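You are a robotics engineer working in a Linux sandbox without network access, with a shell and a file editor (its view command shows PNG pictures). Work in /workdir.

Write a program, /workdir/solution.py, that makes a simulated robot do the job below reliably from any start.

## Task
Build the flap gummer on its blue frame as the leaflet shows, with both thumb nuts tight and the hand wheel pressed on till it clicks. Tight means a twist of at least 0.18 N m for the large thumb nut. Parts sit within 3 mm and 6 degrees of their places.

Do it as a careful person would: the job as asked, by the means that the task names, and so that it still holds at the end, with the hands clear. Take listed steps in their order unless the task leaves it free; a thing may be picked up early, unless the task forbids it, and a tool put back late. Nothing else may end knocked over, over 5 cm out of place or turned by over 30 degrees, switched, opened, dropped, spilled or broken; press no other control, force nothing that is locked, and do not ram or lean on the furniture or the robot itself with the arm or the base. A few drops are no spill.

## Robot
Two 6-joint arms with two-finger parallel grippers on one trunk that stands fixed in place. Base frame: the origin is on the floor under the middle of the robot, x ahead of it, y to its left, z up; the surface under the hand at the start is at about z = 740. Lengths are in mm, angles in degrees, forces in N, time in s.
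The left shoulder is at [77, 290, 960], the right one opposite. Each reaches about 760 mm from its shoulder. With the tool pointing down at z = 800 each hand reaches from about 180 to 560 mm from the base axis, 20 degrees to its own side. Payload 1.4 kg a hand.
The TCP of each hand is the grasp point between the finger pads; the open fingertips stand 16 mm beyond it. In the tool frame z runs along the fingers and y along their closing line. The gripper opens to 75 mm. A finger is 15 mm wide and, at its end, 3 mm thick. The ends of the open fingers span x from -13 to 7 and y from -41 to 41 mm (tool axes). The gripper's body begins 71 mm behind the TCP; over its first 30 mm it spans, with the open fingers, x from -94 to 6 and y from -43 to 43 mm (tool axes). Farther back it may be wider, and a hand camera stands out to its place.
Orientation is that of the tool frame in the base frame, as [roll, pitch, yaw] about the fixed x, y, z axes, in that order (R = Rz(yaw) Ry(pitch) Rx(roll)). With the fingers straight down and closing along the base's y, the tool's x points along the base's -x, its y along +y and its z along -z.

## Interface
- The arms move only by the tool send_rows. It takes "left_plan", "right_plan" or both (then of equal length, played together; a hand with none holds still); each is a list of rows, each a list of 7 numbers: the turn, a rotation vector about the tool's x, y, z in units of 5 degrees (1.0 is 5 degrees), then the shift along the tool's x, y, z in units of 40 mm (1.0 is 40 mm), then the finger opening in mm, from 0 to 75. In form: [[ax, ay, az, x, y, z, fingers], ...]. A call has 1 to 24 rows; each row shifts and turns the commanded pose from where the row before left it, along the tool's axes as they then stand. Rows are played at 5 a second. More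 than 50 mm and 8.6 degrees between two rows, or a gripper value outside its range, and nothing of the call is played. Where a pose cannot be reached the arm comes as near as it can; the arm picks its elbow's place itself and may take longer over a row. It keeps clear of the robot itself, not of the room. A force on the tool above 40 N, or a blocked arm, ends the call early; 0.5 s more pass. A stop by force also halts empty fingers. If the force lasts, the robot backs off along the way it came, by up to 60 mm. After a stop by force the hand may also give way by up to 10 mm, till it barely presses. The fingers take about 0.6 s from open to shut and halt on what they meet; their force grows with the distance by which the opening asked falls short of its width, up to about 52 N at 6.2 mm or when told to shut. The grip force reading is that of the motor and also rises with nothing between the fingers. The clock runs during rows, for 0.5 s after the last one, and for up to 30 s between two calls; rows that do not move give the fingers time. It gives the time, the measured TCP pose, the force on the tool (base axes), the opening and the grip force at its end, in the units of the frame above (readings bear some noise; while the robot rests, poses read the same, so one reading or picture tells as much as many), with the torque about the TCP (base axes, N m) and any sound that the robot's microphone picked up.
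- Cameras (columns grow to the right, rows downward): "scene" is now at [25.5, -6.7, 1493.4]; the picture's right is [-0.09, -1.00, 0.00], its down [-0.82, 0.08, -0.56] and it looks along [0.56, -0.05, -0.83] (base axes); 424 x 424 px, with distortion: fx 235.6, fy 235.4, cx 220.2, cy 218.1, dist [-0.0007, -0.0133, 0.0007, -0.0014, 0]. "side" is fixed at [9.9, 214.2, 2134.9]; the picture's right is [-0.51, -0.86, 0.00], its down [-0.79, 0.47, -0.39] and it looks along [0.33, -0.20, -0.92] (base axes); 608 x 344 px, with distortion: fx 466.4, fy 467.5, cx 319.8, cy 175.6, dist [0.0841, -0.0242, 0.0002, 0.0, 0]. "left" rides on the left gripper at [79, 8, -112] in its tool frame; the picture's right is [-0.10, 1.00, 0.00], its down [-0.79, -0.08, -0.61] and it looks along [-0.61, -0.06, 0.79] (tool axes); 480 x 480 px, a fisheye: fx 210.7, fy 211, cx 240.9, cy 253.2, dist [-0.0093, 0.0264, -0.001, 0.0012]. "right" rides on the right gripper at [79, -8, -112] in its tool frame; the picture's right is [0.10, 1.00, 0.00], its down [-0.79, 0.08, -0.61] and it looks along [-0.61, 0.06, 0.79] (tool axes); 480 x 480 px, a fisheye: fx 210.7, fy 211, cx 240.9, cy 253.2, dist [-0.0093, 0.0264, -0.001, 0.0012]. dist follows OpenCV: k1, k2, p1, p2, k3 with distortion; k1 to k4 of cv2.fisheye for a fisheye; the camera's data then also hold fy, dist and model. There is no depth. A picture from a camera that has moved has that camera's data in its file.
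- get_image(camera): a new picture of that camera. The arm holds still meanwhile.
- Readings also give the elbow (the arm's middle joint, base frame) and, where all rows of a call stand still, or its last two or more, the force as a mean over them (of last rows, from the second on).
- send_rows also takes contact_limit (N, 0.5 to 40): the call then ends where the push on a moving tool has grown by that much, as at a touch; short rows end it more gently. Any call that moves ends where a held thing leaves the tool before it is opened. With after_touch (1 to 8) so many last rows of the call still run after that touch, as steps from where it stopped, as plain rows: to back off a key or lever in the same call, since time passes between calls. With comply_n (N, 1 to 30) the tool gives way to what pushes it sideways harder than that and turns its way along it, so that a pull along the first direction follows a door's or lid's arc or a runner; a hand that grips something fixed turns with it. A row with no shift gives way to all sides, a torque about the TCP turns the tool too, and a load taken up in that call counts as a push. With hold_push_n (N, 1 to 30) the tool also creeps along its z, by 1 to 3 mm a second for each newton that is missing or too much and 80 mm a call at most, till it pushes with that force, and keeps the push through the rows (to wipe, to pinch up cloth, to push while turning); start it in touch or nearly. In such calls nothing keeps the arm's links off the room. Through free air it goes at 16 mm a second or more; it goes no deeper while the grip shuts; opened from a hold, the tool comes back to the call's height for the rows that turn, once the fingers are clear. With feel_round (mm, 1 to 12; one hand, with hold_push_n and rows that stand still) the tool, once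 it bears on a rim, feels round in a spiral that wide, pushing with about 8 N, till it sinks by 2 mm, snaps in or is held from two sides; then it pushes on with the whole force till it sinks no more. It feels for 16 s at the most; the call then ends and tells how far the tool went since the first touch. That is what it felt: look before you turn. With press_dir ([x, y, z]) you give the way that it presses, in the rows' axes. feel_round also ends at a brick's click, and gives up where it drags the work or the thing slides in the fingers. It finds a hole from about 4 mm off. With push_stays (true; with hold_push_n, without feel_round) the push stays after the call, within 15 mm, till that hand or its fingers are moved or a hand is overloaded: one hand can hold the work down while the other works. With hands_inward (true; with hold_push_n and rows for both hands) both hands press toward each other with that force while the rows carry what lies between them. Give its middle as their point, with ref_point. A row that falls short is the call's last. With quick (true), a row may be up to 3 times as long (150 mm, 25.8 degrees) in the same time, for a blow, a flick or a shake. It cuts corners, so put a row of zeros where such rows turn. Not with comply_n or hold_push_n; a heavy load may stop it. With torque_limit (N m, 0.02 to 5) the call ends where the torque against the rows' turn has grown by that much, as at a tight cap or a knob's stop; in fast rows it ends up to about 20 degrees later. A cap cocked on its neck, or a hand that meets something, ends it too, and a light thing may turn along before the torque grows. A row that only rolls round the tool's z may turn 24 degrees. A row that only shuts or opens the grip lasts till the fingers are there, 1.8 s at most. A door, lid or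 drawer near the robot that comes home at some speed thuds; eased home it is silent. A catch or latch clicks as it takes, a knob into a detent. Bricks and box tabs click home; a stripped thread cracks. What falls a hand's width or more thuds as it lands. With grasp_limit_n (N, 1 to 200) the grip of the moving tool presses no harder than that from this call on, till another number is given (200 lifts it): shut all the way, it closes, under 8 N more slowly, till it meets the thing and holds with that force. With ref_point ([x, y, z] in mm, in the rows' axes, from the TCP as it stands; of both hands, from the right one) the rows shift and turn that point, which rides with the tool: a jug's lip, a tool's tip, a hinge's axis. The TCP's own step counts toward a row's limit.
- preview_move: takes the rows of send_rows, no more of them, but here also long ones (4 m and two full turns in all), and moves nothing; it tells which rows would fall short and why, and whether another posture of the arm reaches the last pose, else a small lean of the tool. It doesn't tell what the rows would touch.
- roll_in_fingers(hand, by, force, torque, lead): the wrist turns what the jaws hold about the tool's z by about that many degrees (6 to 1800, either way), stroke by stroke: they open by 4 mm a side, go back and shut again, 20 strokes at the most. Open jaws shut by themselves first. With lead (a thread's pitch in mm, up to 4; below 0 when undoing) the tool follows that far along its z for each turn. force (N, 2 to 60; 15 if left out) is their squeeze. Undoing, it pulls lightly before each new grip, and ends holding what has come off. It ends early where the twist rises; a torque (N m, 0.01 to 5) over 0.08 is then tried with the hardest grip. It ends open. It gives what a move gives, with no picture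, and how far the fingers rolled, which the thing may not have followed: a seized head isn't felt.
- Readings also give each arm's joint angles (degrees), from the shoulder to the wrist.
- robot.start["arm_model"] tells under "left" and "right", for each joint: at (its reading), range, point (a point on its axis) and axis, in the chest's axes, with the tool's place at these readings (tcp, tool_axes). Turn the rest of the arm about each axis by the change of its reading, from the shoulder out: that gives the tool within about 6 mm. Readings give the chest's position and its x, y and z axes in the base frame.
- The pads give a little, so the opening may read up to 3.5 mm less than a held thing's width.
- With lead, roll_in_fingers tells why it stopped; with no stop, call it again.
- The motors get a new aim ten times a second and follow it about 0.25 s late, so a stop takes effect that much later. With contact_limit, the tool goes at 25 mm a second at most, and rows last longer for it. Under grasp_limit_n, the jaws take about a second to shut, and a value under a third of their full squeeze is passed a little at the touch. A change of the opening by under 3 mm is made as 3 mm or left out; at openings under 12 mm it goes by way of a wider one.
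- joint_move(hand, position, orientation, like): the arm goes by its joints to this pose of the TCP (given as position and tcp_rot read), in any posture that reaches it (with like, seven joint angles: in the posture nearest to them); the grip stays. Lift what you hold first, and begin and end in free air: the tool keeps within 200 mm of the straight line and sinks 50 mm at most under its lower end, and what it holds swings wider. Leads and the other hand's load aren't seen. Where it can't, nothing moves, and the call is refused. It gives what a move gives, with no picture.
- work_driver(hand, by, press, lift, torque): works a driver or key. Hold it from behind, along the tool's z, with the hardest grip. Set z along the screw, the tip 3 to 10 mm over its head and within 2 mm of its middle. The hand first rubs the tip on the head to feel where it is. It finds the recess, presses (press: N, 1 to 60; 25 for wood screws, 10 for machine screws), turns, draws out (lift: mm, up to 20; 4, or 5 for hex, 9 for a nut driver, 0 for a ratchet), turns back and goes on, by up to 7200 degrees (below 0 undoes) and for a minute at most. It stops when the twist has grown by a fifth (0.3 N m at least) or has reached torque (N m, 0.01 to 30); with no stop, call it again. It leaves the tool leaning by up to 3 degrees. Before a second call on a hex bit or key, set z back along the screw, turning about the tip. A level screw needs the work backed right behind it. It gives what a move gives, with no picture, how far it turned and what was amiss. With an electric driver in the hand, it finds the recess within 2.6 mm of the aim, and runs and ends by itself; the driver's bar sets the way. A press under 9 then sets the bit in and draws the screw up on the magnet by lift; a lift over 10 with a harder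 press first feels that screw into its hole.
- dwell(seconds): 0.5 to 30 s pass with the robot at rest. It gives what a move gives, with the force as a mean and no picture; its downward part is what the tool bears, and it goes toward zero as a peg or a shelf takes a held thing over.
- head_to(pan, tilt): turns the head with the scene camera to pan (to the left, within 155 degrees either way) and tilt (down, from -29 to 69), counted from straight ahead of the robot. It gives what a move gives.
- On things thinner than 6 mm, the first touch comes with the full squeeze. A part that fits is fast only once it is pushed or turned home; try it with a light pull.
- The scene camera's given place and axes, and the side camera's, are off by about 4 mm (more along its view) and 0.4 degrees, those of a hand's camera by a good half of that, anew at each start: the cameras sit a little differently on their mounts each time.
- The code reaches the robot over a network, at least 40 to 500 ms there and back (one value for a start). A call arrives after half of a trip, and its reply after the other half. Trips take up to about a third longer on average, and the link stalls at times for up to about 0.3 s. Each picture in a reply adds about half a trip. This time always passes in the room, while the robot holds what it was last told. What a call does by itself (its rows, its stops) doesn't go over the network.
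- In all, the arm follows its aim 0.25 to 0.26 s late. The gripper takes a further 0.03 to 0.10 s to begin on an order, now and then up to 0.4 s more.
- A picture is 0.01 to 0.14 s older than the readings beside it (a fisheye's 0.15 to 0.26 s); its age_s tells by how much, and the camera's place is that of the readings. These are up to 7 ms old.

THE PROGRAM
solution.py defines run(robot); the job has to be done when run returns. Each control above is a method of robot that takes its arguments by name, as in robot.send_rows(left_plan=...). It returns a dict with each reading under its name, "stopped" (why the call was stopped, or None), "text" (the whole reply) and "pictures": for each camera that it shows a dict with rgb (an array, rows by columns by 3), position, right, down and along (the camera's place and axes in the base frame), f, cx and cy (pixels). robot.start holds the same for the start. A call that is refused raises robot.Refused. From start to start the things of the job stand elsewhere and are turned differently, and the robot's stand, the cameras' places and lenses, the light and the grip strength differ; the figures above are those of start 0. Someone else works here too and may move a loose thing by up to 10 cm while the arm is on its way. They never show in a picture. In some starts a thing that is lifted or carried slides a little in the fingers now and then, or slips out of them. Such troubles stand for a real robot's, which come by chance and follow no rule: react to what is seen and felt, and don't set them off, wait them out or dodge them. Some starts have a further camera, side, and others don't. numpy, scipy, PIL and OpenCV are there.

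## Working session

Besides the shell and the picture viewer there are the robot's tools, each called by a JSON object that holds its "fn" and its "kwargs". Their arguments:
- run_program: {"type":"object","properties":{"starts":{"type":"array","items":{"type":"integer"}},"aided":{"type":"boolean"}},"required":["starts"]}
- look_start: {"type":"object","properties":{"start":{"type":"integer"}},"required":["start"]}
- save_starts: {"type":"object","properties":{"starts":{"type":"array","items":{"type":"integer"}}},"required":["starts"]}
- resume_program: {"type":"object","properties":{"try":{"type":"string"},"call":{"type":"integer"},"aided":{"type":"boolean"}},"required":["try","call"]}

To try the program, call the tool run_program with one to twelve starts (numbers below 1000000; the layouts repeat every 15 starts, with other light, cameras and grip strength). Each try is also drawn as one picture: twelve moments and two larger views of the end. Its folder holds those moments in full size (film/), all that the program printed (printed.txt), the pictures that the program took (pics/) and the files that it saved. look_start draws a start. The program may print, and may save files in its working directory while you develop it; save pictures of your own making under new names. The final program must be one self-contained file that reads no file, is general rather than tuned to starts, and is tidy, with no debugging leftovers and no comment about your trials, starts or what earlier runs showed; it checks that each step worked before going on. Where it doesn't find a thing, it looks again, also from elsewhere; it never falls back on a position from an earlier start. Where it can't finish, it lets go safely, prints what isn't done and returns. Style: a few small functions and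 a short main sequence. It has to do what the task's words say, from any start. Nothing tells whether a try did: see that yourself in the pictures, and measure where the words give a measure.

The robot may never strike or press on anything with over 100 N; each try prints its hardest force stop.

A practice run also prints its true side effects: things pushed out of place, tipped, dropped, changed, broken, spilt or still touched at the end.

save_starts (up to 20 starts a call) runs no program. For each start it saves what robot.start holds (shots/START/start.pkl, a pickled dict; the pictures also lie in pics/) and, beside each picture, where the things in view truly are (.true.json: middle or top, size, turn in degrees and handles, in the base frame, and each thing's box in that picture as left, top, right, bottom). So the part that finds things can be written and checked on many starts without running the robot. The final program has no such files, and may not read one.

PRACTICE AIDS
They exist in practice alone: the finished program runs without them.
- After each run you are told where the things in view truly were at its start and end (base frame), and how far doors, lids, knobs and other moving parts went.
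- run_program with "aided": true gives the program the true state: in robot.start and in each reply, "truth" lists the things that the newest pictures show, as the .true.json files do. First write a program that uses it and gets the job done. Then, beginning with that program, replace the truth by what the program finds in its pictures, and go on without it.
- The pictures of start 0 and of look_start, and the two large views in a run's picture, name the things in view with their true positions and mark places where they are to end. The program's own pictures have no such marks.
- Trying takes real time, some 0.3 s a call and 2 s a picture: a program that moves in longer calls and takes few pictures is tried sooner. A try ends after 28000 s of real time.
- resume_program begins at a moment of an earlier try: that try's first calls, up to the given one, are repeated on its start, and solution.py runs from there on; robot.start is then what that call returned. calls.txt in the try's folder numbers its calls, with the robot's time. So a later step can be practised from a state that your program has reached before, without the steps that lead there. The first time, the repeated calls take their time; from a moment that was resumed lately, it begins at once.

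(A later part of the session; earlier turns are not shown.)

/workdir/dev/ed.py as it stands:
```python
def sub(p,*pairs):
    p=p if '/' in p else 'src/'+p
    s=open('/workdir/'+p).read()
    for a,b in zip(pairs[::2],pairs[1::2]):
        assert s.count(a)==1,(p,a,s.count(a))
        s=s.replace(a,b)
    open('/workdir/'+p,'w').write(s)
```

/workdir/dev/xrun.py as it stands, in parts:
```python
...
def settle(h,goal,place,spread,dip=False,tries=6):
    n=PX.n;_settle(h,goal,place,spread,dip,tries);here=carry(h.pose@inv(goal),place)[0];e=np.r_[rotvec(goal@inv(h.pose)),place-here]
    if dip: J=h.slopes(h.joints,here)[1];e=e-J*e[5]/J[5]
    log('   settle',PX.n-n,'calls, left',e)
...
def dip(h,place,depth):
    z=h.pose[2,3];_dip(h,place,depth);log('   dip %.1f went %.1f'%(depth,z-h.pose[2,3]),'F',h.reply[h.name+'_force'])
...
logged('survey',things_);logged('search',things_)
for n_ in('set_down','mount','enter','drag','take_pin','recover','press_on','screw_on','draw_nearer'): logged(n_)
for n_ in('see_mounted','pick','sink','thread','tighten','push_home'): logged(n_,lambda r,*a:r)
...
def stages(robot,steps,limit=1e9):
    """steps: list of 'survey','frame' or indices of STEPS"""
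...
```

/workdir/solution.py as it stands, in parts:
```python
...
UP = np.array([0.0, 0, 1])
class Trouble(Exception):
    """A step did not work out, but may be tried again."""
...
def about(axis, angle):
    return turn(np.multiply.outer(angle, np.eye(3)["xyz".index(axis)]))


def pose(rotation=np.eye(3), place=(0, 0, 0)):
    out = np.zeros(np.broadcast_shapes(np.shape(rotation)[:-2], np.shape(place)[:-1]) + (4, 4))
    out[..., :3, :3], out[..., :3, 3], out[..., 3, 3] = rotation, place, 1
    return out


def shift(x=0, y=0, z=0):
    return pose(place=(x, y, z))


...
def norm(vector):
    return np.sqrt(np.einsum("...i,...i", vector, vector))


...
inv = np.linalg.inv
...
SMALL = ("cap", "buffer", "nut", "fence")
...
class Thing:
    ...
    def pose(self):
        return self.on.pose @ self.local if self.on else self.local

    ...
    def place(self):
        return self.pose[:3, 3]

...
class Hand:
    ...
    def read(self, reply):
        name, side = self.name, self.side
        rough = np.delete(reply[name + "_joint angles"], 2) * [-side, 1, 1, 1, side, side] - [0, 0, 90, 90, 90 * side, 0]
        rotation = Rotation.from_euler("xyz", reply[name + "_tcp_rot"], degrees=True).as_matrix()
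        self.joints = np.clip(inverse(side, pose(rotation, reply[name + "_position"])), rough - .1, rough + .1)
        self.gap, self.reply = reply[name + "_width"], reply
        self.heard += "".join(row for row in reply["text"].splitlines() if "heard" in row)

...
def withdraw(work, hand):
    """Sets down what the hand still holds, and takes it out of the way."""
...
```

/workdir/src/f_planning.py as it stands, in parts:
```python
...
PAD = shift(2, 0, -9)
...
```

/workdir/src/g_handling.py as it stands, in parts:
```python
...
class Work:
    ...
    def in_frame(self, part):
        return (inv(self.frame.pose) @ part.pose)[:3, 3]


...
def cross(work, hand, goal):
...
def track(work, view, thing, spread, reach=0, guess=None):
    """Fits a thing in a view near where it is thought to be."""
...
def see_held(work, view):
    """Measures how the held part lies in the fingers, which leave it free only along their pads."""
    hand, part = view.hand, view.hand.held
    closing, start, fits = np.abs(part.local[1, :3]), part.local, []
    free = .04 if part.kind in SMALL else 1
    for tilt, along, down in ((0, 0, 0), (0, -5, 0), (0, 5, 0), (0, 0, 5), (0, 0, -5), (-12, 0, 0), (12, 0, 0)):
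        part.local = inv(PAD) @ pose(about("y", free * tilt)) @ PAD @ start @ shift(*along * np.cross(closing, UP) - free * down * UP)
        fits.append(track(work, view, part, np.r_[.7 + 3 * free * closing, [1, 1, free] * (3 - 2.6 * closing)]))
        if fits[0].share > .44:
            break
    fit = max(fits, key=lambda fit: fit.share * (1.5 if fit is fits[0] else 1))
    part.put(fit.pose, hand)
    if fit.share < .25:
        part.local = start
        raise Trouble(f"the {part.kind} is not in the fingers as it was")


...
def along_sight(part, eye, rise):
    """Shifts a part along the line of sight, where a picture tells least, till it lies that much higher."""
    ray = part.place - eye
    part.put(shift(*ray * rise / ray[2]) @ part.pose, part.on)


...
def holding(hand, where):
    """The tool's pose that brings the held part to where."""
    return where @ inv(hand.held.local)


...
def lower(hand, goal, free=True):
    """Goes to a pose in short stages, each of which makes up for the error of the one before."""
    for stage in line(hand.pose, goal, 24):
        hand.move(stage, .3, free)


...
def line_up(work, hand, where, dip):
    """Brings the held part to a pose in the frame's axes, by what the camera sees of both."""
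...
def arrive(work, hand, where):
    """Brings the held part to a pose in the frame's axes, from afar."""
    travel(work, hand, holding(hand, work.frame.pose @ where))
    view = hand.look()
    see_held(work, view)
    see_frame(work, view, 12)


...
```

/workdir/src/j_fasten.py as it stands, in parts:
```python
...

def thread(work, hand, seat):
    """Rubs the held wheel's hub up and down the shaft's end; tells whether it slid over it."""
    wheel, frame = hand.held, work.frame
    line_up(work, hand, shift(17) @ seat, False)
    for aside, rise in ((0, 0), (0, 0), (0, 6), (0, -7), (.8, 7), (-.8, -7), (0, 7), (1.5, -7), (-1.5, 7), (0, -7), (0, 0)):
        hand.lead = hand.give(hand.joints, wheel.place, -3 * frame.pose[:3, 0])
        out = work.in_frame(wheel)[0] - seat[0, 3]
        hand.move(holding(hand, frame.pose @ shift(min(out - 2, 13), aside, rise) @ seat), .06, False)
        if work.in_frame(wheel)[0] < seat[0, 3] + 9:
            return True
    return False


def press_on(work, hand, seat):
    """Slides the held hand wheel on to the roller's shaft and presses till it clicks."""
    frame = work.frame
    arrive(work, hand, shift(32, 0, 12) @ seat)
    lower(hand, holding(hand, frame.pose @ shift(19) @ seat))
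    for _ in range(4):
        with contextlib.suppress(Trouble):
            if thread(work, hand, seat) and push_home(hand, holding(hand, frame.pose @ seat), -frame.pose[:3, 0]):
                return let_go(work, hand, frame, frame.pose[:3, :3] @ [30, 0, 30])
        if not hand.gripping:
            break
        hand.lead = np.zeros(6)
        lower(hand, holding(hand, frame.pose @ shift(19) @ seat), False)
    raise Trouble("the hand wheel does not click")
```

View /tmp/o.png

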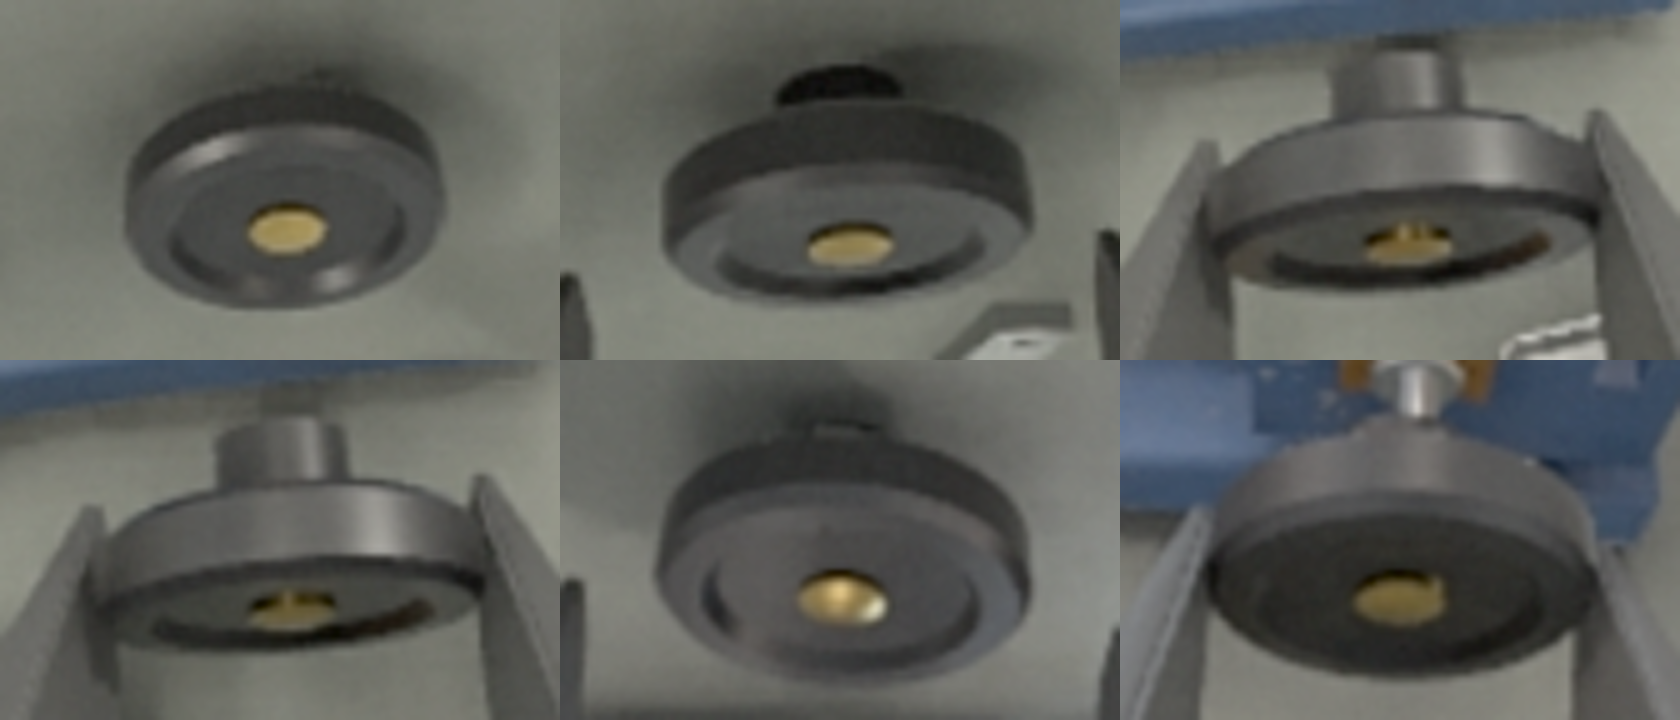

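```bash
cd /workdir
cat > /tmp/e.py <<'E'
from ed import sub
sub('g_handling.py','''    free = .04 if part.kind in SMALL else 1
    for tilt, along, down in ((0, 0, 0), (0, -5, 0), (0, 5, 0), (0, 0, 5), (0, 0, -5), (-12, 0, 0), (12, 0, 0)):
        part.local = inv(PAD) @ pose(about("y", free * tilt)) @ PAD @ start @ shift(*along * np.cross(closing, UP) - free * down * UP)
        fits.append(track(work, view, part, np.r_[.7 + 3 * free * closing, [1, 1, free] * (3 - 2.6 * closing)]))
''','''    free = np.where([part.kind == "wheel", False, part.kind in SMALL], .04, 1)
    for tilt, along, down in ((0, 0, 0), (0, -5, 0), (0, 5, 0), (0, 0, 5), (0, 0, -5), (-12, 0, 0), (12, 0, 0)):
        slid = free * (along * np.cross(closing, UP) - down * UP)
        part.local = inv(PAD) @ pose(about("y", free.min() * tilt)) @ PAD @ start @ shift(*slid)
        fits.append(track(work, view, part, np.r_[.7 + 3 * free.min() * closing, free * (3 - 2.6 * closing)]))
''','''which leave it free only along their pads."""''','''which leave it free only along their pads. Of the wheel and
    of the small parts a picture tells neither the tilt nor the distance."""''')
sub('j_fasten.py','''def thread(work, hand, seat):
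''','''def feel_height(work, hand, seat):
    """Lets the held wheel's hub down on the shaft's end, which tells how high it truly is."""
    wheel, resting = hand.held, shift(6, 0, 12.2) @ seat
    lower(hand, holding(hand, work.frame.pose @ shift(z=15) @ resting))
    line_up(work, hand, resting, True)
    for _ in range(4):
        before = wheel.place[2]
        hand.dip(wheel.place, 10)
        if before - wheel.place[2] < 4.5:
            return along_sight(wheel, hand.eye, resting[2, 3] - work.in_frame(wheel)[2])
    raise Trouble("the wheel's hub does not meet the shaft")


def thread(work, hand, seat):
''','''    line_up(work, hand, shift(17) @ seat, False)
''','''    for out, rise in ((19, 18), (18, 0)):
        lower(hand, holding(hand, frame.pose @ shift(out, 0, rise) @ seat))
    hand.settle(holding(hand, frame.pose @ shift(17) @ seat), wheel.place, np.array([1.5, 1.5, 1.5, .6, .6, .6]))
''','''(0, 6), (0, -7), (.8, 7), (-.8, -7), (0, 7), (1.5, -7), (-1.5, 7), (0, -7), (0, 0)):''','''(0, 5), (0, -5), (0, 8), (0, -8), (2, 7), (-2, -7), (-2, 7), (2, -7), (0, 0)):''',
'''        if work.in_frame(wheel)[0] < seat[0, 3] + 9:
            return True
''','''        if (off := work.in_frame(wheel) - seat[:3, 3])[0] < 9:
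            return norm(off[1:]) < 5
''','''    arrive(work, hand, shift(32, 0, 12) @ seat)
    lower(hand, holding(hand, frame.pose @ shift(19) @ seat))
    for _ in range(4):
        with contextlib.suppress(Trouble):
''','''    arrive(work, hand, shift(25, 0, 35) @ seat)
    for _ in range(4):
        with contextlib.suppress(Trouble):
            feel_height(work, hand, seat)
''','''        lower(hand, holding(hand, frame.pose @ shift(19) @ seat), False)
''','''        for rise in (work.in_frame(hand.held)[2] - seat[2, 3], 30):
            lower(hand, holding(hand, frame.pose @ shift(22, 0, rise) @ seat), False)
''')
E
./py /tmp/e.py; sed -i "s/'press_on','screw_on','draw_nearer')/'press_on','screw_on','draw_nearer','feel_height')/" dev/xrun.py
cat > dev/x9.py <<'E'
def run(robot):
    global GO_ON,TRIES,HARD
    GO_ON,TRIES,HARD=True,7,2500
    work=stages(robot,['survey','frame',*range(18)])
    HARD=1e9
    for hand in sorted(work.hands,key=lambda hand:hand.pose[2,3]): withdraw(work,hand)
E
dev/mk.sh dev/xrun.py dev/x9.py; python3 -m pyflakes solution.py 2>/dev/null | head; python3 -c "import ast;ast.parse(open('solution.py').read())"; sed -n '/^def seat_station/,/^def free/p' src/f_planning.py | grep -n rise; free -m | head -2; df -h /workdir | tail -1; du -sh runs data
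```

```text
3:    rise = max(KINDS[kind].gates, default=0) + 12 + BENCH - where[2, 3]
4:    station = Station(work, kind, where, things, max(rise, 25), 3, -2)
               total        used        free      shared  buff/cache   available
Mem:            3984         374        3538          13         303        3609
/dev/vda        252G  4.3G   77G   6% /
2.0G	runs
411M	data
```

```bash
cd /workdir && ls && wc -l src/*.py && cat dev/x9.py
```

```text
__pycache__
data
dev
pics
py
runs
shots
solution.py
src
src_019
src_020
src_021
start0
v
    86 src/a_geometry.py
   150 src/b_shapes.py
    97 src/b_things.py
   189 src/c_vision.py
   211 src/d_arm.py
   291 src/e_finding.py
   186 src/f_planning.py
   346 src/g_handling.py
    88 src/h_survey.py
   179 src/i_frame.py
   121 src/j_fasten.py
    94 src/k_main.py
  2038 total
def run(robot):
    global GO_ON,TRIES,HARD
    GO_ON,TRIES,HARD=True,7,2500
    work=stages(robot,['survey','frame',*range(18)])
    HARD=1e9
    for hand in sorted(work.hands,key=lambda hand:hand.pose[2,3]): withdraw(work,hand)
```

{"fn": "run_program", "kwargs": {"starts": [45,46,48,50,51,55,56,58,64,57], "aided": true}}

```text
start 45: the program ran to its end; ended at 2543 s after 1278 calls; force stops 0; side effects: none; picture: runs/023_start45/film.png
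truly, at the start (base frame, mm): gummer frame middle [578.0, 39.0, 809.0], turned -84.0 degrees; bearing block middle [441.0, 4.0, 756.0], turned 10.0 degrees; bearing block middle [706.0, -4.0, 756.0], turned -88.0 degrees; bearing block middle [544.0, -161.0, 756.0], turned 144.0 degrees; bearing block middle [482.0, -116.0, 756.0], turned -122.0 degrees; brass gumming roller middle [628.0, 358.0, 766.0], turned 152.0 degrees; red pressure roller middle [702.0, 327.0, 766.0], turned 152.0 degrees; paste trough middle [490.0, 264.0, 751.0], turned 107.0 degrees; wiper bar middle [389.0, 338.0, 751.0], turned -96.0 degrees; feed table middle [669.0, -313.0, 757.0], turned -58.0 degrees; guide fence middle [400.0, -94.0, 748.0], turned 135.0 degrees; cap plate middle [661.0, -180.0, 744.0], turned 72.0 degrees; rubber buffer middle [468.0, -199.0, 745.0], turned -131.0 degrees; guide fence middle [565.0, -443.0, 748.0], turned -89.0 degrees; cap plate middle [517.0, -348.0, 744.0], turned -21.0 degrees; rubber buffer middle [697.0, -424.0, 745.0], turned 19.0 degrees
truly, at the end (base frame, mm): gummer frame middle [440.0, 153.0, 809.0], turned -107.0 degrees; bearing block middle [480.0, 235.0, 802.0], turned 73.0 degrees; bearing block middle [427.0, 64.0, 833.0], turned -107.0 degrees; bearing block middle [480.0, 235.0, 833.0], turned 73.0 degrees; bearing block middle [427.0, 64.0, 802.0], turned -107.0 degrees; brass gumming roller middle [451.0, 143.0, 796.0], turned 163.0 degrees; red pressure roller middle [454.0, 150.0, 827.0], turned 163.0 degrees; paste trough middle [453.0, 150.0, 775.0], turned 73.0 degrees; wiper bar middle [483.0, 141.0, 801.0], turned -107.0 degrees; feed table middle [669.0, -313.0, 757.0], turned -58.0 degrees; guide fence middle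 [400.0, -94.0, 748.0], turned 135.0 degrees; cap plate middle [428.0, 63.0, 854.0], turned 73.0 degrees; rubber buffer middle [499.0, 229.0, 864.0], turned -175.0 degrees; guide fence middle [565.0, -443.0, 748.0], turned -89.0 degrees; cap plate middle [480.0, 234.0, 854.0], turned -107.0 degrees; rubber buffer middle [446.0, 58.0, 864.0], turned 166.0 degrees
END SystemError('time limit')

start 46: the program ran to its end; ended at 2509 s after 1300 calls; force stops 0; side effects: none; picture: runs/023_start46/film.png
truly, at the start (base frame, mm): gummer frame middle [585.0, -46.0, 809.0], turned 86.0 degrees; bearing block middle [456.0, -95.0, 756.0], turned -155.0 degrees; bearing block middle [607.0, -198.0, 756.0], turned 172.0 degrees; bearing block middle [512.0, -218.0, 756.0], turned 75.0 degrees; bearing block middle [502.0, -399.0, 756.0], turned 99.0 degrees; brass gumming roller middle [555.0, 269.0, 766.0], turned -178.0 degrees; red pressure roller middle [634.0, 280.0, 766.0], turned -178.0 degrees; paste trough middle [412.0, 175.0, 751.0], turned -90.0 degrees; wiper bar middle [348.0, 170.0, 751.0], turned -88.0 degrees; feed table middle [578.0, -327.0, 757.0], turned -88.0 degrees; guide fence middle [353.0, -47.0, 748.0], turned 137.0 degrees; cap plate middle [314.0, -234.0, 744.0], turned -2.0 degrees; rubber buffer middle [334.0, -333.0, 745.0], turned 148.0 degrees; guide fence middle [377.0, -492.0, 748.0], turned -130.0 degrees; cap plate middle [445.0, -268.0, 744.0], turned -58.0 degrees; rubber buffer middle [470.0, 59.0, 745.0], turned 125.0 degrees
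truly, at the end (base frame, mm): gummer frame middle [435.0, 10.0, 809.0], turned 79.0 degrees; bearing block middle [438.0, 101.0, 802.0], turned -101.0 degrees; bearing block middle [438.0, 101.0, 833.0], turned 79.0 degrees; bearing block middle [403.0, -76.0, 833.0], turned 79.0 degrees; bearing block middle [404.0, -76.0, 802.0], turned 79.0 degrees; brass gumming roller middle [422.0, 21.0, 796.0], turned -11.0 degrees; red pressure roller middle [421.0, 13.0, 827.0], turned -11.0 degrees; paste trough middle [420.0, 13.0, 775.0], turned -101.0 degrees; wiper bar middle [392.0, 20.0, 801.0], turned 79.0 degrees; feed table middle [578.0, -327.0, 757.0], turned -88.0 degrees; guide fence middle [451.0, 326.0, 748.0], turned -150.0 degrees; cap plate middle [438.0, 101.0, 854.0], turned 78.0 degrees; rubber buffer middle [383.0, -72.0, 864.0], turned 146.0 degrees; guide fence middle [377.0, -492.0, 748.0], turned -130.0 degrees; cap plate middle [404.0, -76.0, 854.0], turned 78.0 degrees; rubber buffer middle [419.0, 105.0, 864.0], turned 101.0 degrees
END SystemError('time limit')

start 48: the program ran to its end; ended at 2504 s after 1235 calls; force stops 0; side effects: none; picture: runs/023_start48/film.png
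truly, at the start (base frame, mm): gummer frame middle [546.0, -4.0, 809.0], turned 13.0 degrees; bearing block middle [349.0, 77.0, 756.0], turned 25.0 degrees; bearing block middle [267.0, 110.0, 756.0], turned -62.0 degrees; bearing block middle [475.0, 140.0, 756.0], turned -151.0 degrees; bearing block middle [326.0, -356.0, 756.0], turned -77.0 degrees; brass gumming roller middle [521.0, 295.0, 766.0], turned -179.0 degrees; red pressure roller middle [601.0, 304.0, 766.0], turned -179.0 degrees; paste trough middle [405.0, 297.0, 751.0], turned -88.0 degrees; wiper bar middle [316.0, 328.0, 751.0], turned -76.0 degrees; feed table middle [595.0, -344.0, 757.0], turned -97.0 degrees; guide fence middle [533.0, -463.0, 748.0], turned -6.0 degrees; cap plate middle [297.0, -7.0, 744.0], turned 32.0 degrees; rubber buffer middle [546.0, -215.0, 745.0], turned 132.0 degrees; guide fence middle [389.0, -497.0, 748.0], turned -162.0 degrees; cap plate middle [472.0, -255.0, 744.0], turned -160.0 degrees; rubber buffer middle [468.0, -366.0, 745.0], turned 134.0 degrees
truly, at the end (base frame, mm): gummer frame middle [443.0, -11.0, 809.0], turned 68.0 degrees; bearing block middle [464.0, 77.0, 833.0], turned -112.0 degrees; bearing block middle [395.0, -90.0, 833.0], turned 68.0 degrees; bearing block middle [395.0, -89.0, 802.0], turned -112.0 degrees; brass gumming roller middle [433.0, 2.0, 796.0], turned -22.0 degrees; red pressure roller middle [430.0, -6.0, 827.0], turned -22.0 degrees; paste trough middle [429.0, -5.0, 775.0], turned -112.0 degrees; wiper bar middle [403.0, 6.0, 801.0], turned 68.0 degrees; feed table middle [595.0, -344.0, 757.0], turned -97.0 degrees; guide fence middle [533.0, -463.0, 748.0], turned -6.0 degrees; cap plate middle [464.0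, 77.0, 854.0], turned 65.0 degrees; rubber buffer middle [445.0, 85.0, 864.0], turned 31.0 degrees; guide fence middle [389.0, -497.0, 748.0], turned -162.0 degrees; cap plate middle [394.0, -89.0, 854.0], turned -111.0 degrees; rubber buffer middle [376.0, -82.0, 864.0], turned -145.0 degrees; large thumb nut middle [445.0, 85.0, 875.0], turned -149.0 degrees
END SystemError('time limit')

start 50: the program ran to its end; ended at 2505 s after 1205 calls; force stops 0; side effects: gummer fence0 is still touched; picture: runs/023_start50/film.png
truly, at the start (base frame, mm): gummer frame middle [567.0, -58.0, 809.0], turned -176.0 degrees; bearing block middle [404.0, -105.0, 756.0], turned 145.0 degrees; bearing block middle [400.0, 103.0, 756.0], turned -10.0 degrees; bearing block middle [586.0, -226.0, 756.0], turned -8.0 degrees; bearing block middle [762.0, -229.0, 756.0], turned -118.0 degrees; brass gumming roller middle [563.0, 285.0, 766.0], turned -179.0 degrees; red pressure roller middle [643.0, 295.0, 766.0], turned -179.0 degrees; paste trough middle [463.0, 295.0, 751.0], turned -95.0 degrees; wiper bar middle [342.0, 293.0, 751.0], turned -91.0 degrees; feed table middle [703.0, -363.0, 757.0], turned -61.0 degrees; guide fence middle [567.0, -398.0, 748.0], turned 137.0 degrees; cap plate middle [351.0, -456.0, 744.0], turned 20.0 degrees; rubber buffer middle [508.0, -215.0, 745.0], turned -95.0 degrees; guide fence middle [369.0, -221.0, 748.0], turned 149.0 degrees; cap plate middle [415.0, -372.0, 744.0], turned -155.0 degrees; rubber buffer middle [332.0, -43.0, 745.0], turned 41.0 degrees
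truly, at the end (base frame, mm): gummer frame middle [478.0, -90.0, 809.0], turned 109.0 degrees; bearing block middle [494.0, -180.0, 802.0], turned -71.0 degrees; bearing block middle [435.0, -9.0, 802.0], turned 109.0 degrees; bearing block middle [494.0, -180.0, 833.0], turned -71.0 degrees; bearing block middle [435.0, -9.0, 833.0], turned -71.0 degrees; brass gumming roller middle [461.0, -85.0, 796.0], turned -161.0 degrees; red pressure roller middle [465.0, -96.0, 827.0], turned -161.0 degrees; paste trough middle [464.0, -95.0, 775.0], turned 109.0 degrees; wiper bar middle [437.0, -107.0, 801.0], turned 109.0 degrees; feed table middle [514.0, -78.0, 809.0], turned -71.0 degrees; guide fence middle [516.0, -173.0, 910.0], turned -47.0 degrees; cap plate middle [435.0, -10.0, 854.0], turned 109.0 degrees; rubber buffer middle [416.0, -17.0, 864.0], turned 146.0 degrees; guide fence middle [369.0, -221.0, 748.0], turned 149.0 degrees; cap plate middle [494.0, -179.0, 854.0], turned -71.0 degrees; rubber buffer middle [475.0, -185.0, 864.0], turned -66.0 degrees
GAVE UP 13 the nut cannot be brought to its place
END SystemError('time limit')

start 51: the program ran to its end; ended at 2443 s after 1246 calls; force stops 0; side effects: none; picture: runs/023_start51/film.png
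truly, at the start (base frame, mm): gummer frame middle [548.0, -88.0, 809.0], turned -89.0 degrees; bearing block middle [482.0, 85.0, 756.0], turned 178.0 degrees; bearing block middle [571.0, 97.0, 756.0], turned -142.0 degrees; bearing block middle [670.0, -3.0, 756.0], turned 170.0 degrees; bearing block middle [405.0, -39.0, 756.0], turned -12.0 degrees; brass gumming roller middle [555.0, 265.0, 766.0], turned 169.0 degrees; red pressure roller middle [635.0, 257.0, 766.0], turned 169.0 degrees; paste trough middle [438.0, 251.0, 751.0], turned -94.0 degrees; wiper bar middle [359.0, 183.0, 751.0], turned 85.0 degrees; feed table middle [523.0, -404.0, 757.0], turned -97.0 degrees; guide fence middle [331.0, -516.0, 748.0], turned -12.0 degrees; cap plate middle [511.0, -273.0, 744.0], turned -143.0 degrees; rubber buffer middle [421.0, 20.0, 745.0], turned 146.0 degrees; guide fence middle [356.0, -289.0, 748.0], turned 93.0 degrees; cap plate middle [461.0, -550.0, 744.0], turned 144.0 degrees; rubber buffer middle [647.0, -276.0, 745.0], turned -8.0 degrees
truly, at the end (base frame, mm): gummer frame middle [412.0, -49.0, 809.0], turned -93.0 degrees; bearing block middle [432.0, 40.0, 802.0], turned 87.0 degrees; bearing block middle [432.0, 40.0, 833.0], turned -93.0 degrees; bearing block middle [421.0, -140.0, 833.0], turned 87.0 degrees; bearing block middle [421.0, -139.0, 802.0], turned -94.0 degrees; brass gumming roller middle [426.0, -56.0, 796.0], turned -4.0 degrees; red pressure roller middle [427.0, -50.0, 827.0], turned -3.0 degrees; paste trough middle [425.0, -51.0, 775.0], turned -93.0 degrees; wiper bar middle [456.0, -54.0, 801.0], turned -94.0 degrees; feed table middle [374.0, -47.0, 809.0], turned -93.0 degrees; guide fence middle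 [378.0, 19.0, 820.0], turned 87.0 degrees; cap plate middle [421.0, -139.0, 854.0], turned -93.0 degrees; rubber buffer middle [452.0, 39.0, 864.0], turned 125.0 degrees; guide fence middle [370.0, -113.0, 820.0], turned -93.0 degrees; cap plate middle [432.0, 39.0, 854.0], turned -94.0 degrees; rubber buffer middle [440.0, -141.0, 864.0], turned 39.0 degrees

start 55: the program ran to its end; ended at 2507 s after 1216 calls; force stops 3, the hardest at 40 N; side effects: gummer cap1 is still touched; picture: runs/023_start55/film.png
truly, at the start (base frame, mm): gummer frame middle [553.0, 26.0, 809.0], turned 83.0 degrees; bearing block middle [425.0, 322.0, 756.0], turned -52.0 degrees; bearing block middle [482.0, -128.0, 756.0], turned -116.0 degrees; bearing block middle [418.0, -64.0, 756.0], turned -37.0 degrees; bearing block middle [548.0, 181.0, 756.0], turned -109.0 degrees; brass gumming roller middle [546.0, 326.0, 766.0], turned 177.0 degrees; red pressure roller middle [626.0, 330.0, 766.0], turned 177.0 degrees; paste trough middle [375.0, 120.0, 751.0], turned -120.0 degrees; wiper bar middle [287.0, 128.0, 751.0], turned -90.0 degrees; feed table middle [528.0, -298.0, 757.0], turned -95.0 degrees; guide fence middle [529.0, -468.0, 748.0], turned 55.0 degrees; cap plate middle [660.0, -302.0, 744.0], turned 72.0 degrees; rubber buffer middle [465.0, -173.0, 745.0], turned -94.0 degrees; guide fence middle [642.0, -212.0, 748.0], turned 145.0 degrees; cap plate middle [292.0, -313.0, 744.0], turned -161.0 degrees; rubber buffer middle [343.0, -20.0, 745.0], turned -10.0 degrees
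truly, at the end (base frame, mm): gummer frame middle [402.0, 100.0, 809.0], turned 86.0 degrees; bearing block middle [393.0, 191.0, 802.0], turned -94.0 degrees; bearing block middle [393.0, 191.0, 833.0], turned -93.0 degrees; bearing block middle [382.0, 12.0, 833.0], turned 86.0 degrees; bearing block middle [382.0, 11.0, 802.0], turned 86.0 degrees; brass gumming roller middle [388.0, 109.0, 796.0], turned -4.0 degrees; red pressure roller middle [388.0, 101.0, 827.0], turned -4.0 degrees; paste trough middle [387.0, 102.0, 775.0], turned -94.0 degrees; wiper bar middle [299.0, 129.0, 751.0], turned -105.0 degrees; feed table middle [528.0, -298.0, 757.0], turned -95.0 degrees; guide fence middle [529.0, -468.0, 748.0], turned 55.0 degrees; cap plate middle [660.0, -302.0, 744.0], turned 72.0 degrees; rubber buffer middle [465.0, -173.0, 745.0], turned -94.0 degrees; guide fence middle [642.0, -212.0, 748.0], turned 145.0 degrees; cap plate middle [397.0, 36.0, 847.0], turned -95.0 degrees; rubber buffer middle [322.0, -115.0, 745.0], turned -12.0 degrees
GAVE UP 4 the wiper could not be fitted
END SystemError('time limit')

start 56: the program ran to its end; ended at 2530 s after 1340 calls; force stops 0; side effects: none; picture: runs/023_start56/film.png
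truly, at the start (base frame, mm): gummer frame middle [544.0, -111.0, 809.0], turned 2.0 degrees; bearing block middle [344.0, 16.0, 756.0], turned 55.0 degrees; bearing block middle [627.0, 42.0, 756.0], turned -122.0 degrees; bearing block middle [701.0, -197.0, 756.0], turned -164.0 degrees; bearing block middle [618.0, -272.0, 756.0], turned -80.0 degrees; brass gumming roller middle [532.0, 206.0, 766.0], turned 178.0 degrees; red pressure roller middle [612.0, 212.0, 766.0], turned 178.0 degrees; paste trough middle [441.0, 118.0, 751.0], turned -80.0 degrees; wiper bar middle [359.0, 187.0, 751.0], turned -90.0 degrees; feed table middle [585.0, -464.0, 757.0], turned -102.0 degrees; guide fence middle [379.0, -267.0, 748.0], turned 73.0 degrees; cap plate middle [696.0, -532.0, 744.0], turned 145.0 degrees; rubber buffer middle [385.0, -79.0, 745.0], turned -56.0 degrees; guide fence middle [492.0, -441.0, 748.0], turned -7.0 degrees; cap plate middle [424.0, -464.0, 744.0], turned 34.0 degrees; rubber buffer middle [500.0, -280.0, 745.0], turned 135.0 degrees
truly, at the end (base frame, mm): gummer frame middle [393.0, -42.0, 809.0], turned -99.0 degrees; bearing block middle [422.0, 45.0, 802.0], turned 81.0 degrees; bearing block middle [421.0, 44.0, 833.0], turned -99.0 degrees; bearing block middle [393.0, -132.0, 833.0], turned -99.0 degrees; bearing block middle [393.0, -132.0, 802.0], turned -99.0 degrees; brass gumming roller middle [406.0, -50.0, 796.0], turned -9.0 degrees; red pressure roller middle [407.0, -45.0, 827.0], turned -9.0 degrees; paste trough middle [407.0, -43.0, 775.0], turned -99.0 degrees; wiper bar middle [438.0, -47.0, 801.0], turned -99.0 degrees; feed table middle [585.0, -464.0, 757.0], turned -102.0 degrees; guide fence middle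 [379.0, -267.0, 748.0], turned 73.0 degrees; cap plate middle [393.0, -134.0, 854.0], turned -99.0 degrees; rubber buffer middle [441.0, 42.0, 864.0], turned 92.0 degrees; guide fence middle [492.0, -441.0, 748.0], turned -7.0 degrees; cap plate middle [422.0, 46.0, 854.0], turned 82.0 degrees; rubber buffer middle [414.0, -136.0, 864.0], turned -165.0 degrees
END SystemError('time limit')

start 58: the program ran to its end; ended at 2512 s after 1216 calls; force stops 1, the hardest at 40 N; side effects: none; picture: runs/023_start58/film.png
truly, at the start (base frame, mm): gummer frame middle [547.0, -8.0, 809.0], turned 31.0 degrees; bearing block middle [343.0, -163.0, 756.0], turned 35.0 degrees; bearing block middle [386.0, 178.0, 756.0], turned -172.0 degrees; bearing block middle [384.0, -290.0, 756.0], turned -107.0 degrees; bearing block middle [359.0, 72.0, 756.0], turned -154.0 degrees; brass gumming roller middle [515.0, 295.0, 766.0], turned -171.0 degrees; red pressure roller middle [593.0, 316.0, 766.0], turned -171.0 degrees; paste trough middle [408.0, 287.0, 751.0], turned -98.0 degrees; wiper bar middle [322.0, 348.0, 751.0], turned 89.0 degrees; feed table middle [560.0, -403.0, 757.0], turned -67.0 degrees; guide fence middle [634.0, -255.0, 748.0], turned -138.0 degrees; cap plate middle [530.0, -261.0, 744.0], turned -172.0 degrees; rubber buffer middle [360.0, -91.0, 745.0], turned -113.0 degrees; guide fence middle [549.0, -185.0, 748.0], turned 76.0 degrees; cap plate middle [437.0, -440.0, 744.0], turned -4.0 degrees; rubber buffer middle [357.0, -434.0, 745.0], turned -88.0 degrees
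truly, at the end (base frame, mm): gummer frame middle [391.0, 48.0, 809.0], turned 81.0 degrees; bearing block middle [363.0, -39.0, 802.0], turned 81.0 degrees; bearing block middle [392.0, 139.0, 802.0], turned -99.0 degrees; bearing block middle [363.0, -39.0, 833.0], turned -99.0 degrees; bearing block middle [392.0, 140.0, 833.0], turned -99.0 degrees; brass gumming roller middle [378.0, 58.0, 796.0], turned 171.0 degrees; red pressure roller middle [378.0, 50.0, 827.0], turned 171.0 degrees; paste trough middle [376.0, 51.0, 775.0], turned -99.0 degrees; wiper bar middle [348.0, 56.0, 801.0], turned 81.0 degrees; feed table middle [560.0, -403.0, 757.0], turned -67.0 degrees; guide fence middle [634.0, -255.0, 748.0], turned -138.0 degrees; cap plate middle [392.0, 139.0, 854.0], turned -99.0 degrees; rubber buffer middle [372.0, 142.0, 864.0], turned -107.0 degrees; guide fence middle [563.0, -177.0, 748.0], turned 73.0 degrees; cap plate middle [362.0, -38.0, 854.0], turned 80.0 degrees; rubber buffer middle [343.0, -35.0, 864.0], turned -74.0 degrees
END SystemError('time limit')

start 64: the program ran to its end; ended at 2519 s after 1026 calls; force stops 1, the hardest at 42 N; side effects: gummer table is still touched; picture: runs/023_start64/film.png
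truly, at the start (base frame, mm): gummer frame middle [538.0, -131.0, 809.0], turned -70.0 degrees; bearing block middle [357.0, -68.0, 756.0], turned -26.0 degrees; bearing block middle [320.0, -253.0, 756.0], turned 88.0 degrees; bearing block middle [371.0, -236.0, 756.0], turned -145.0 degrees; bearing block middle [377.0, -129.0, 756.0], turned 140.0 degrees; brass gumming roller middle [480.0, 130.0, 766.0], turned 170.0 degrees; red pressure roller middle [561.0, 123.0, 766.0], turned 170.0 degrees; paste trough middle [758.0, 140.0, 751.0], turned 56.0 degrees; wiper bar middle [364.0, 232.0, 751.0], turned 101.0 degrees; feed table middle [567.0, -422.0, 757.0], turned -117.0 degrees; guide fence middle [561.0, -301.0, 748.0], turned -119.0 degrees; cap plate middle [529.0, -579.0, 744.0], turned 1.0 degrees; rubber buffer middle [356.0, 44.0, 745.0], turned 12.0 degrees; guide fence middle [362.0, -583.0, 748.0], turned -176.0 degrees; cap plate middle [292.0, -524.0, 744.0], turned 149.0 degrees; rubber buffer middle [629.0, -282.0, 745.0], turned 18.0 degrees
truly, at the end (base frame, mm): gummer frame middle [408.0, -117.0, 809.0], turned -84.0 degrees; bearing block middle [432.0, -204.0, 802.0], turned -84.0 degrees; bearing block middle [433.0, -204.0, 833.0], turned 96.0 degrees; bearing block middle [413.0, -25.0, 802.0], turned 96.0 degrees; bearing block middle [413.0, -25.0, 833.0], turned -84.0 degrees; brass gumming roller middle [423.0, -121.0, 796.0], turned -174.0 degrees; red pressure roller middle [424.0, -114.0, 827.0], turned -174.0 degrees; paste trough middle [422.0, -115.0, 775.0], turned 96.0 degrees; wiper bar middle [453.0, -111.0, 801.0], turned -84.0 degrees; feed table middle [375.0, -113.0, 846.0], turned 97.0 degrees; guide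 fence middle [561.0, -301.0, 748.0], turned -119.0 degrees; cap plate middle [432.0, -204.0, 854.0], turned 97.0 degrees; rubber buffer middle [433.0, -24.0, 864.0], turned 25.0 degrees; guide fence middle [362.0, -583.0, 748.0], turned -176.0 degrees; cap plate middle [413.0, -27.0, 854.0], turned -84.0 degrees; rubber buffer middle [452.0, -202.0, 864.0], turned 167.0 degrees
END SystemError('time limit')

start 57: the program ran to its end; ended at 2506 s after 1079 calls; force stops 0; side effects: none; picture: runs/023_start57/film.png
truly, at the start (base frame, mm): gummer frame middle [592.0, -6.0, 809.0], turned 109.0 degrees; bearing block middle [382.0, 181.0, 756.0], turned -80.0 degrees; bearing block middle [492.0, 153.0, 756.0], turned 55.0 degrees; bearing block middle [421.0, 137.0, 756.0], turned -178.0 degrees; bearing block middle [434.0, -51.0, 756.0], turned 92.0 degrees; brass gumming roller middle [564.0, 305.0, 766.0], turned 171.0 degrees; red pressure roller middle [644.0, 301.0, 766.0], turned 171.0 degrees; paste trough middle [459.0, 334.0, 751.0], turned -90.0 degrees; wiper bar middle [381.0, 363.0, 751.0], turned -95.0 degrees; feed table middle [601.0, -289.0, 757.0], turned -82.0 degrees; guide fence middle [520.0, -195.0, 748.0], turned -166.0 degrees; cap plate middle [423.0, -316.0, 744.0], turned -22.0 degrees; rubber buffer middle [355.0, -79.0, 745.0], turned -163.0 degrees; guide fence middle [791.0, -199.0, 748.0], turned -110.0 degrees; cap plate middle [452.0, -418.0, 744.0], turned -137.0 degrees; rubber buffer middle [469.0, -165.0, 745.0], turned -105.0 degrees
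truly, at the end (base frame, mm): gummer frame middle [456.0, -57.0, 809.0], turned 105.0 degrees; bearing block middle [465.0, -148.0, 802.0], turned -75.0 degrees; bearing block middle [419.0, 26.0, 833.0], turned 105.0 degrees; bearing block middle [465.0, -148.0, 833.0], turned -75.0 degrees; bearing block middle [419.0, 26.0, 802.0], turned 105.0 degrees; brass gumming roller middle [440.0, -51.0, 796.0], turned -165.0 degrees; red pressure roller middle [443.0, -62.0, 827.0], turned 15.0 degrees; paste trough middle [441.0, -62.0, 775.0], turned 105.0 degrees; wiper bar middle [414.0, -71.0, 801.0], turned 105.0 degrees; feed table middle [601.0, -289.0, 757.0], turned -82.0 degrees; guide fence middle [387.0, -456.0, 748.0], turned -90.0 degrees; cap plate middle [465.0, -148.0, 854.0], turned -75.0 degrees; rubber buffer middle [400.0, 20.0, 864.0], turned -170.0 degrees; guide fence middle [791.0, -199.0, 748.0], turned -110.0 degrees; cap plate middle [419.0, 27.0, 854.0], turned 105.0 degrees; rubber buffer middle [445.0, -153.0, 864.0], turned -83.0 degrees
END SystemError('time limit')
```

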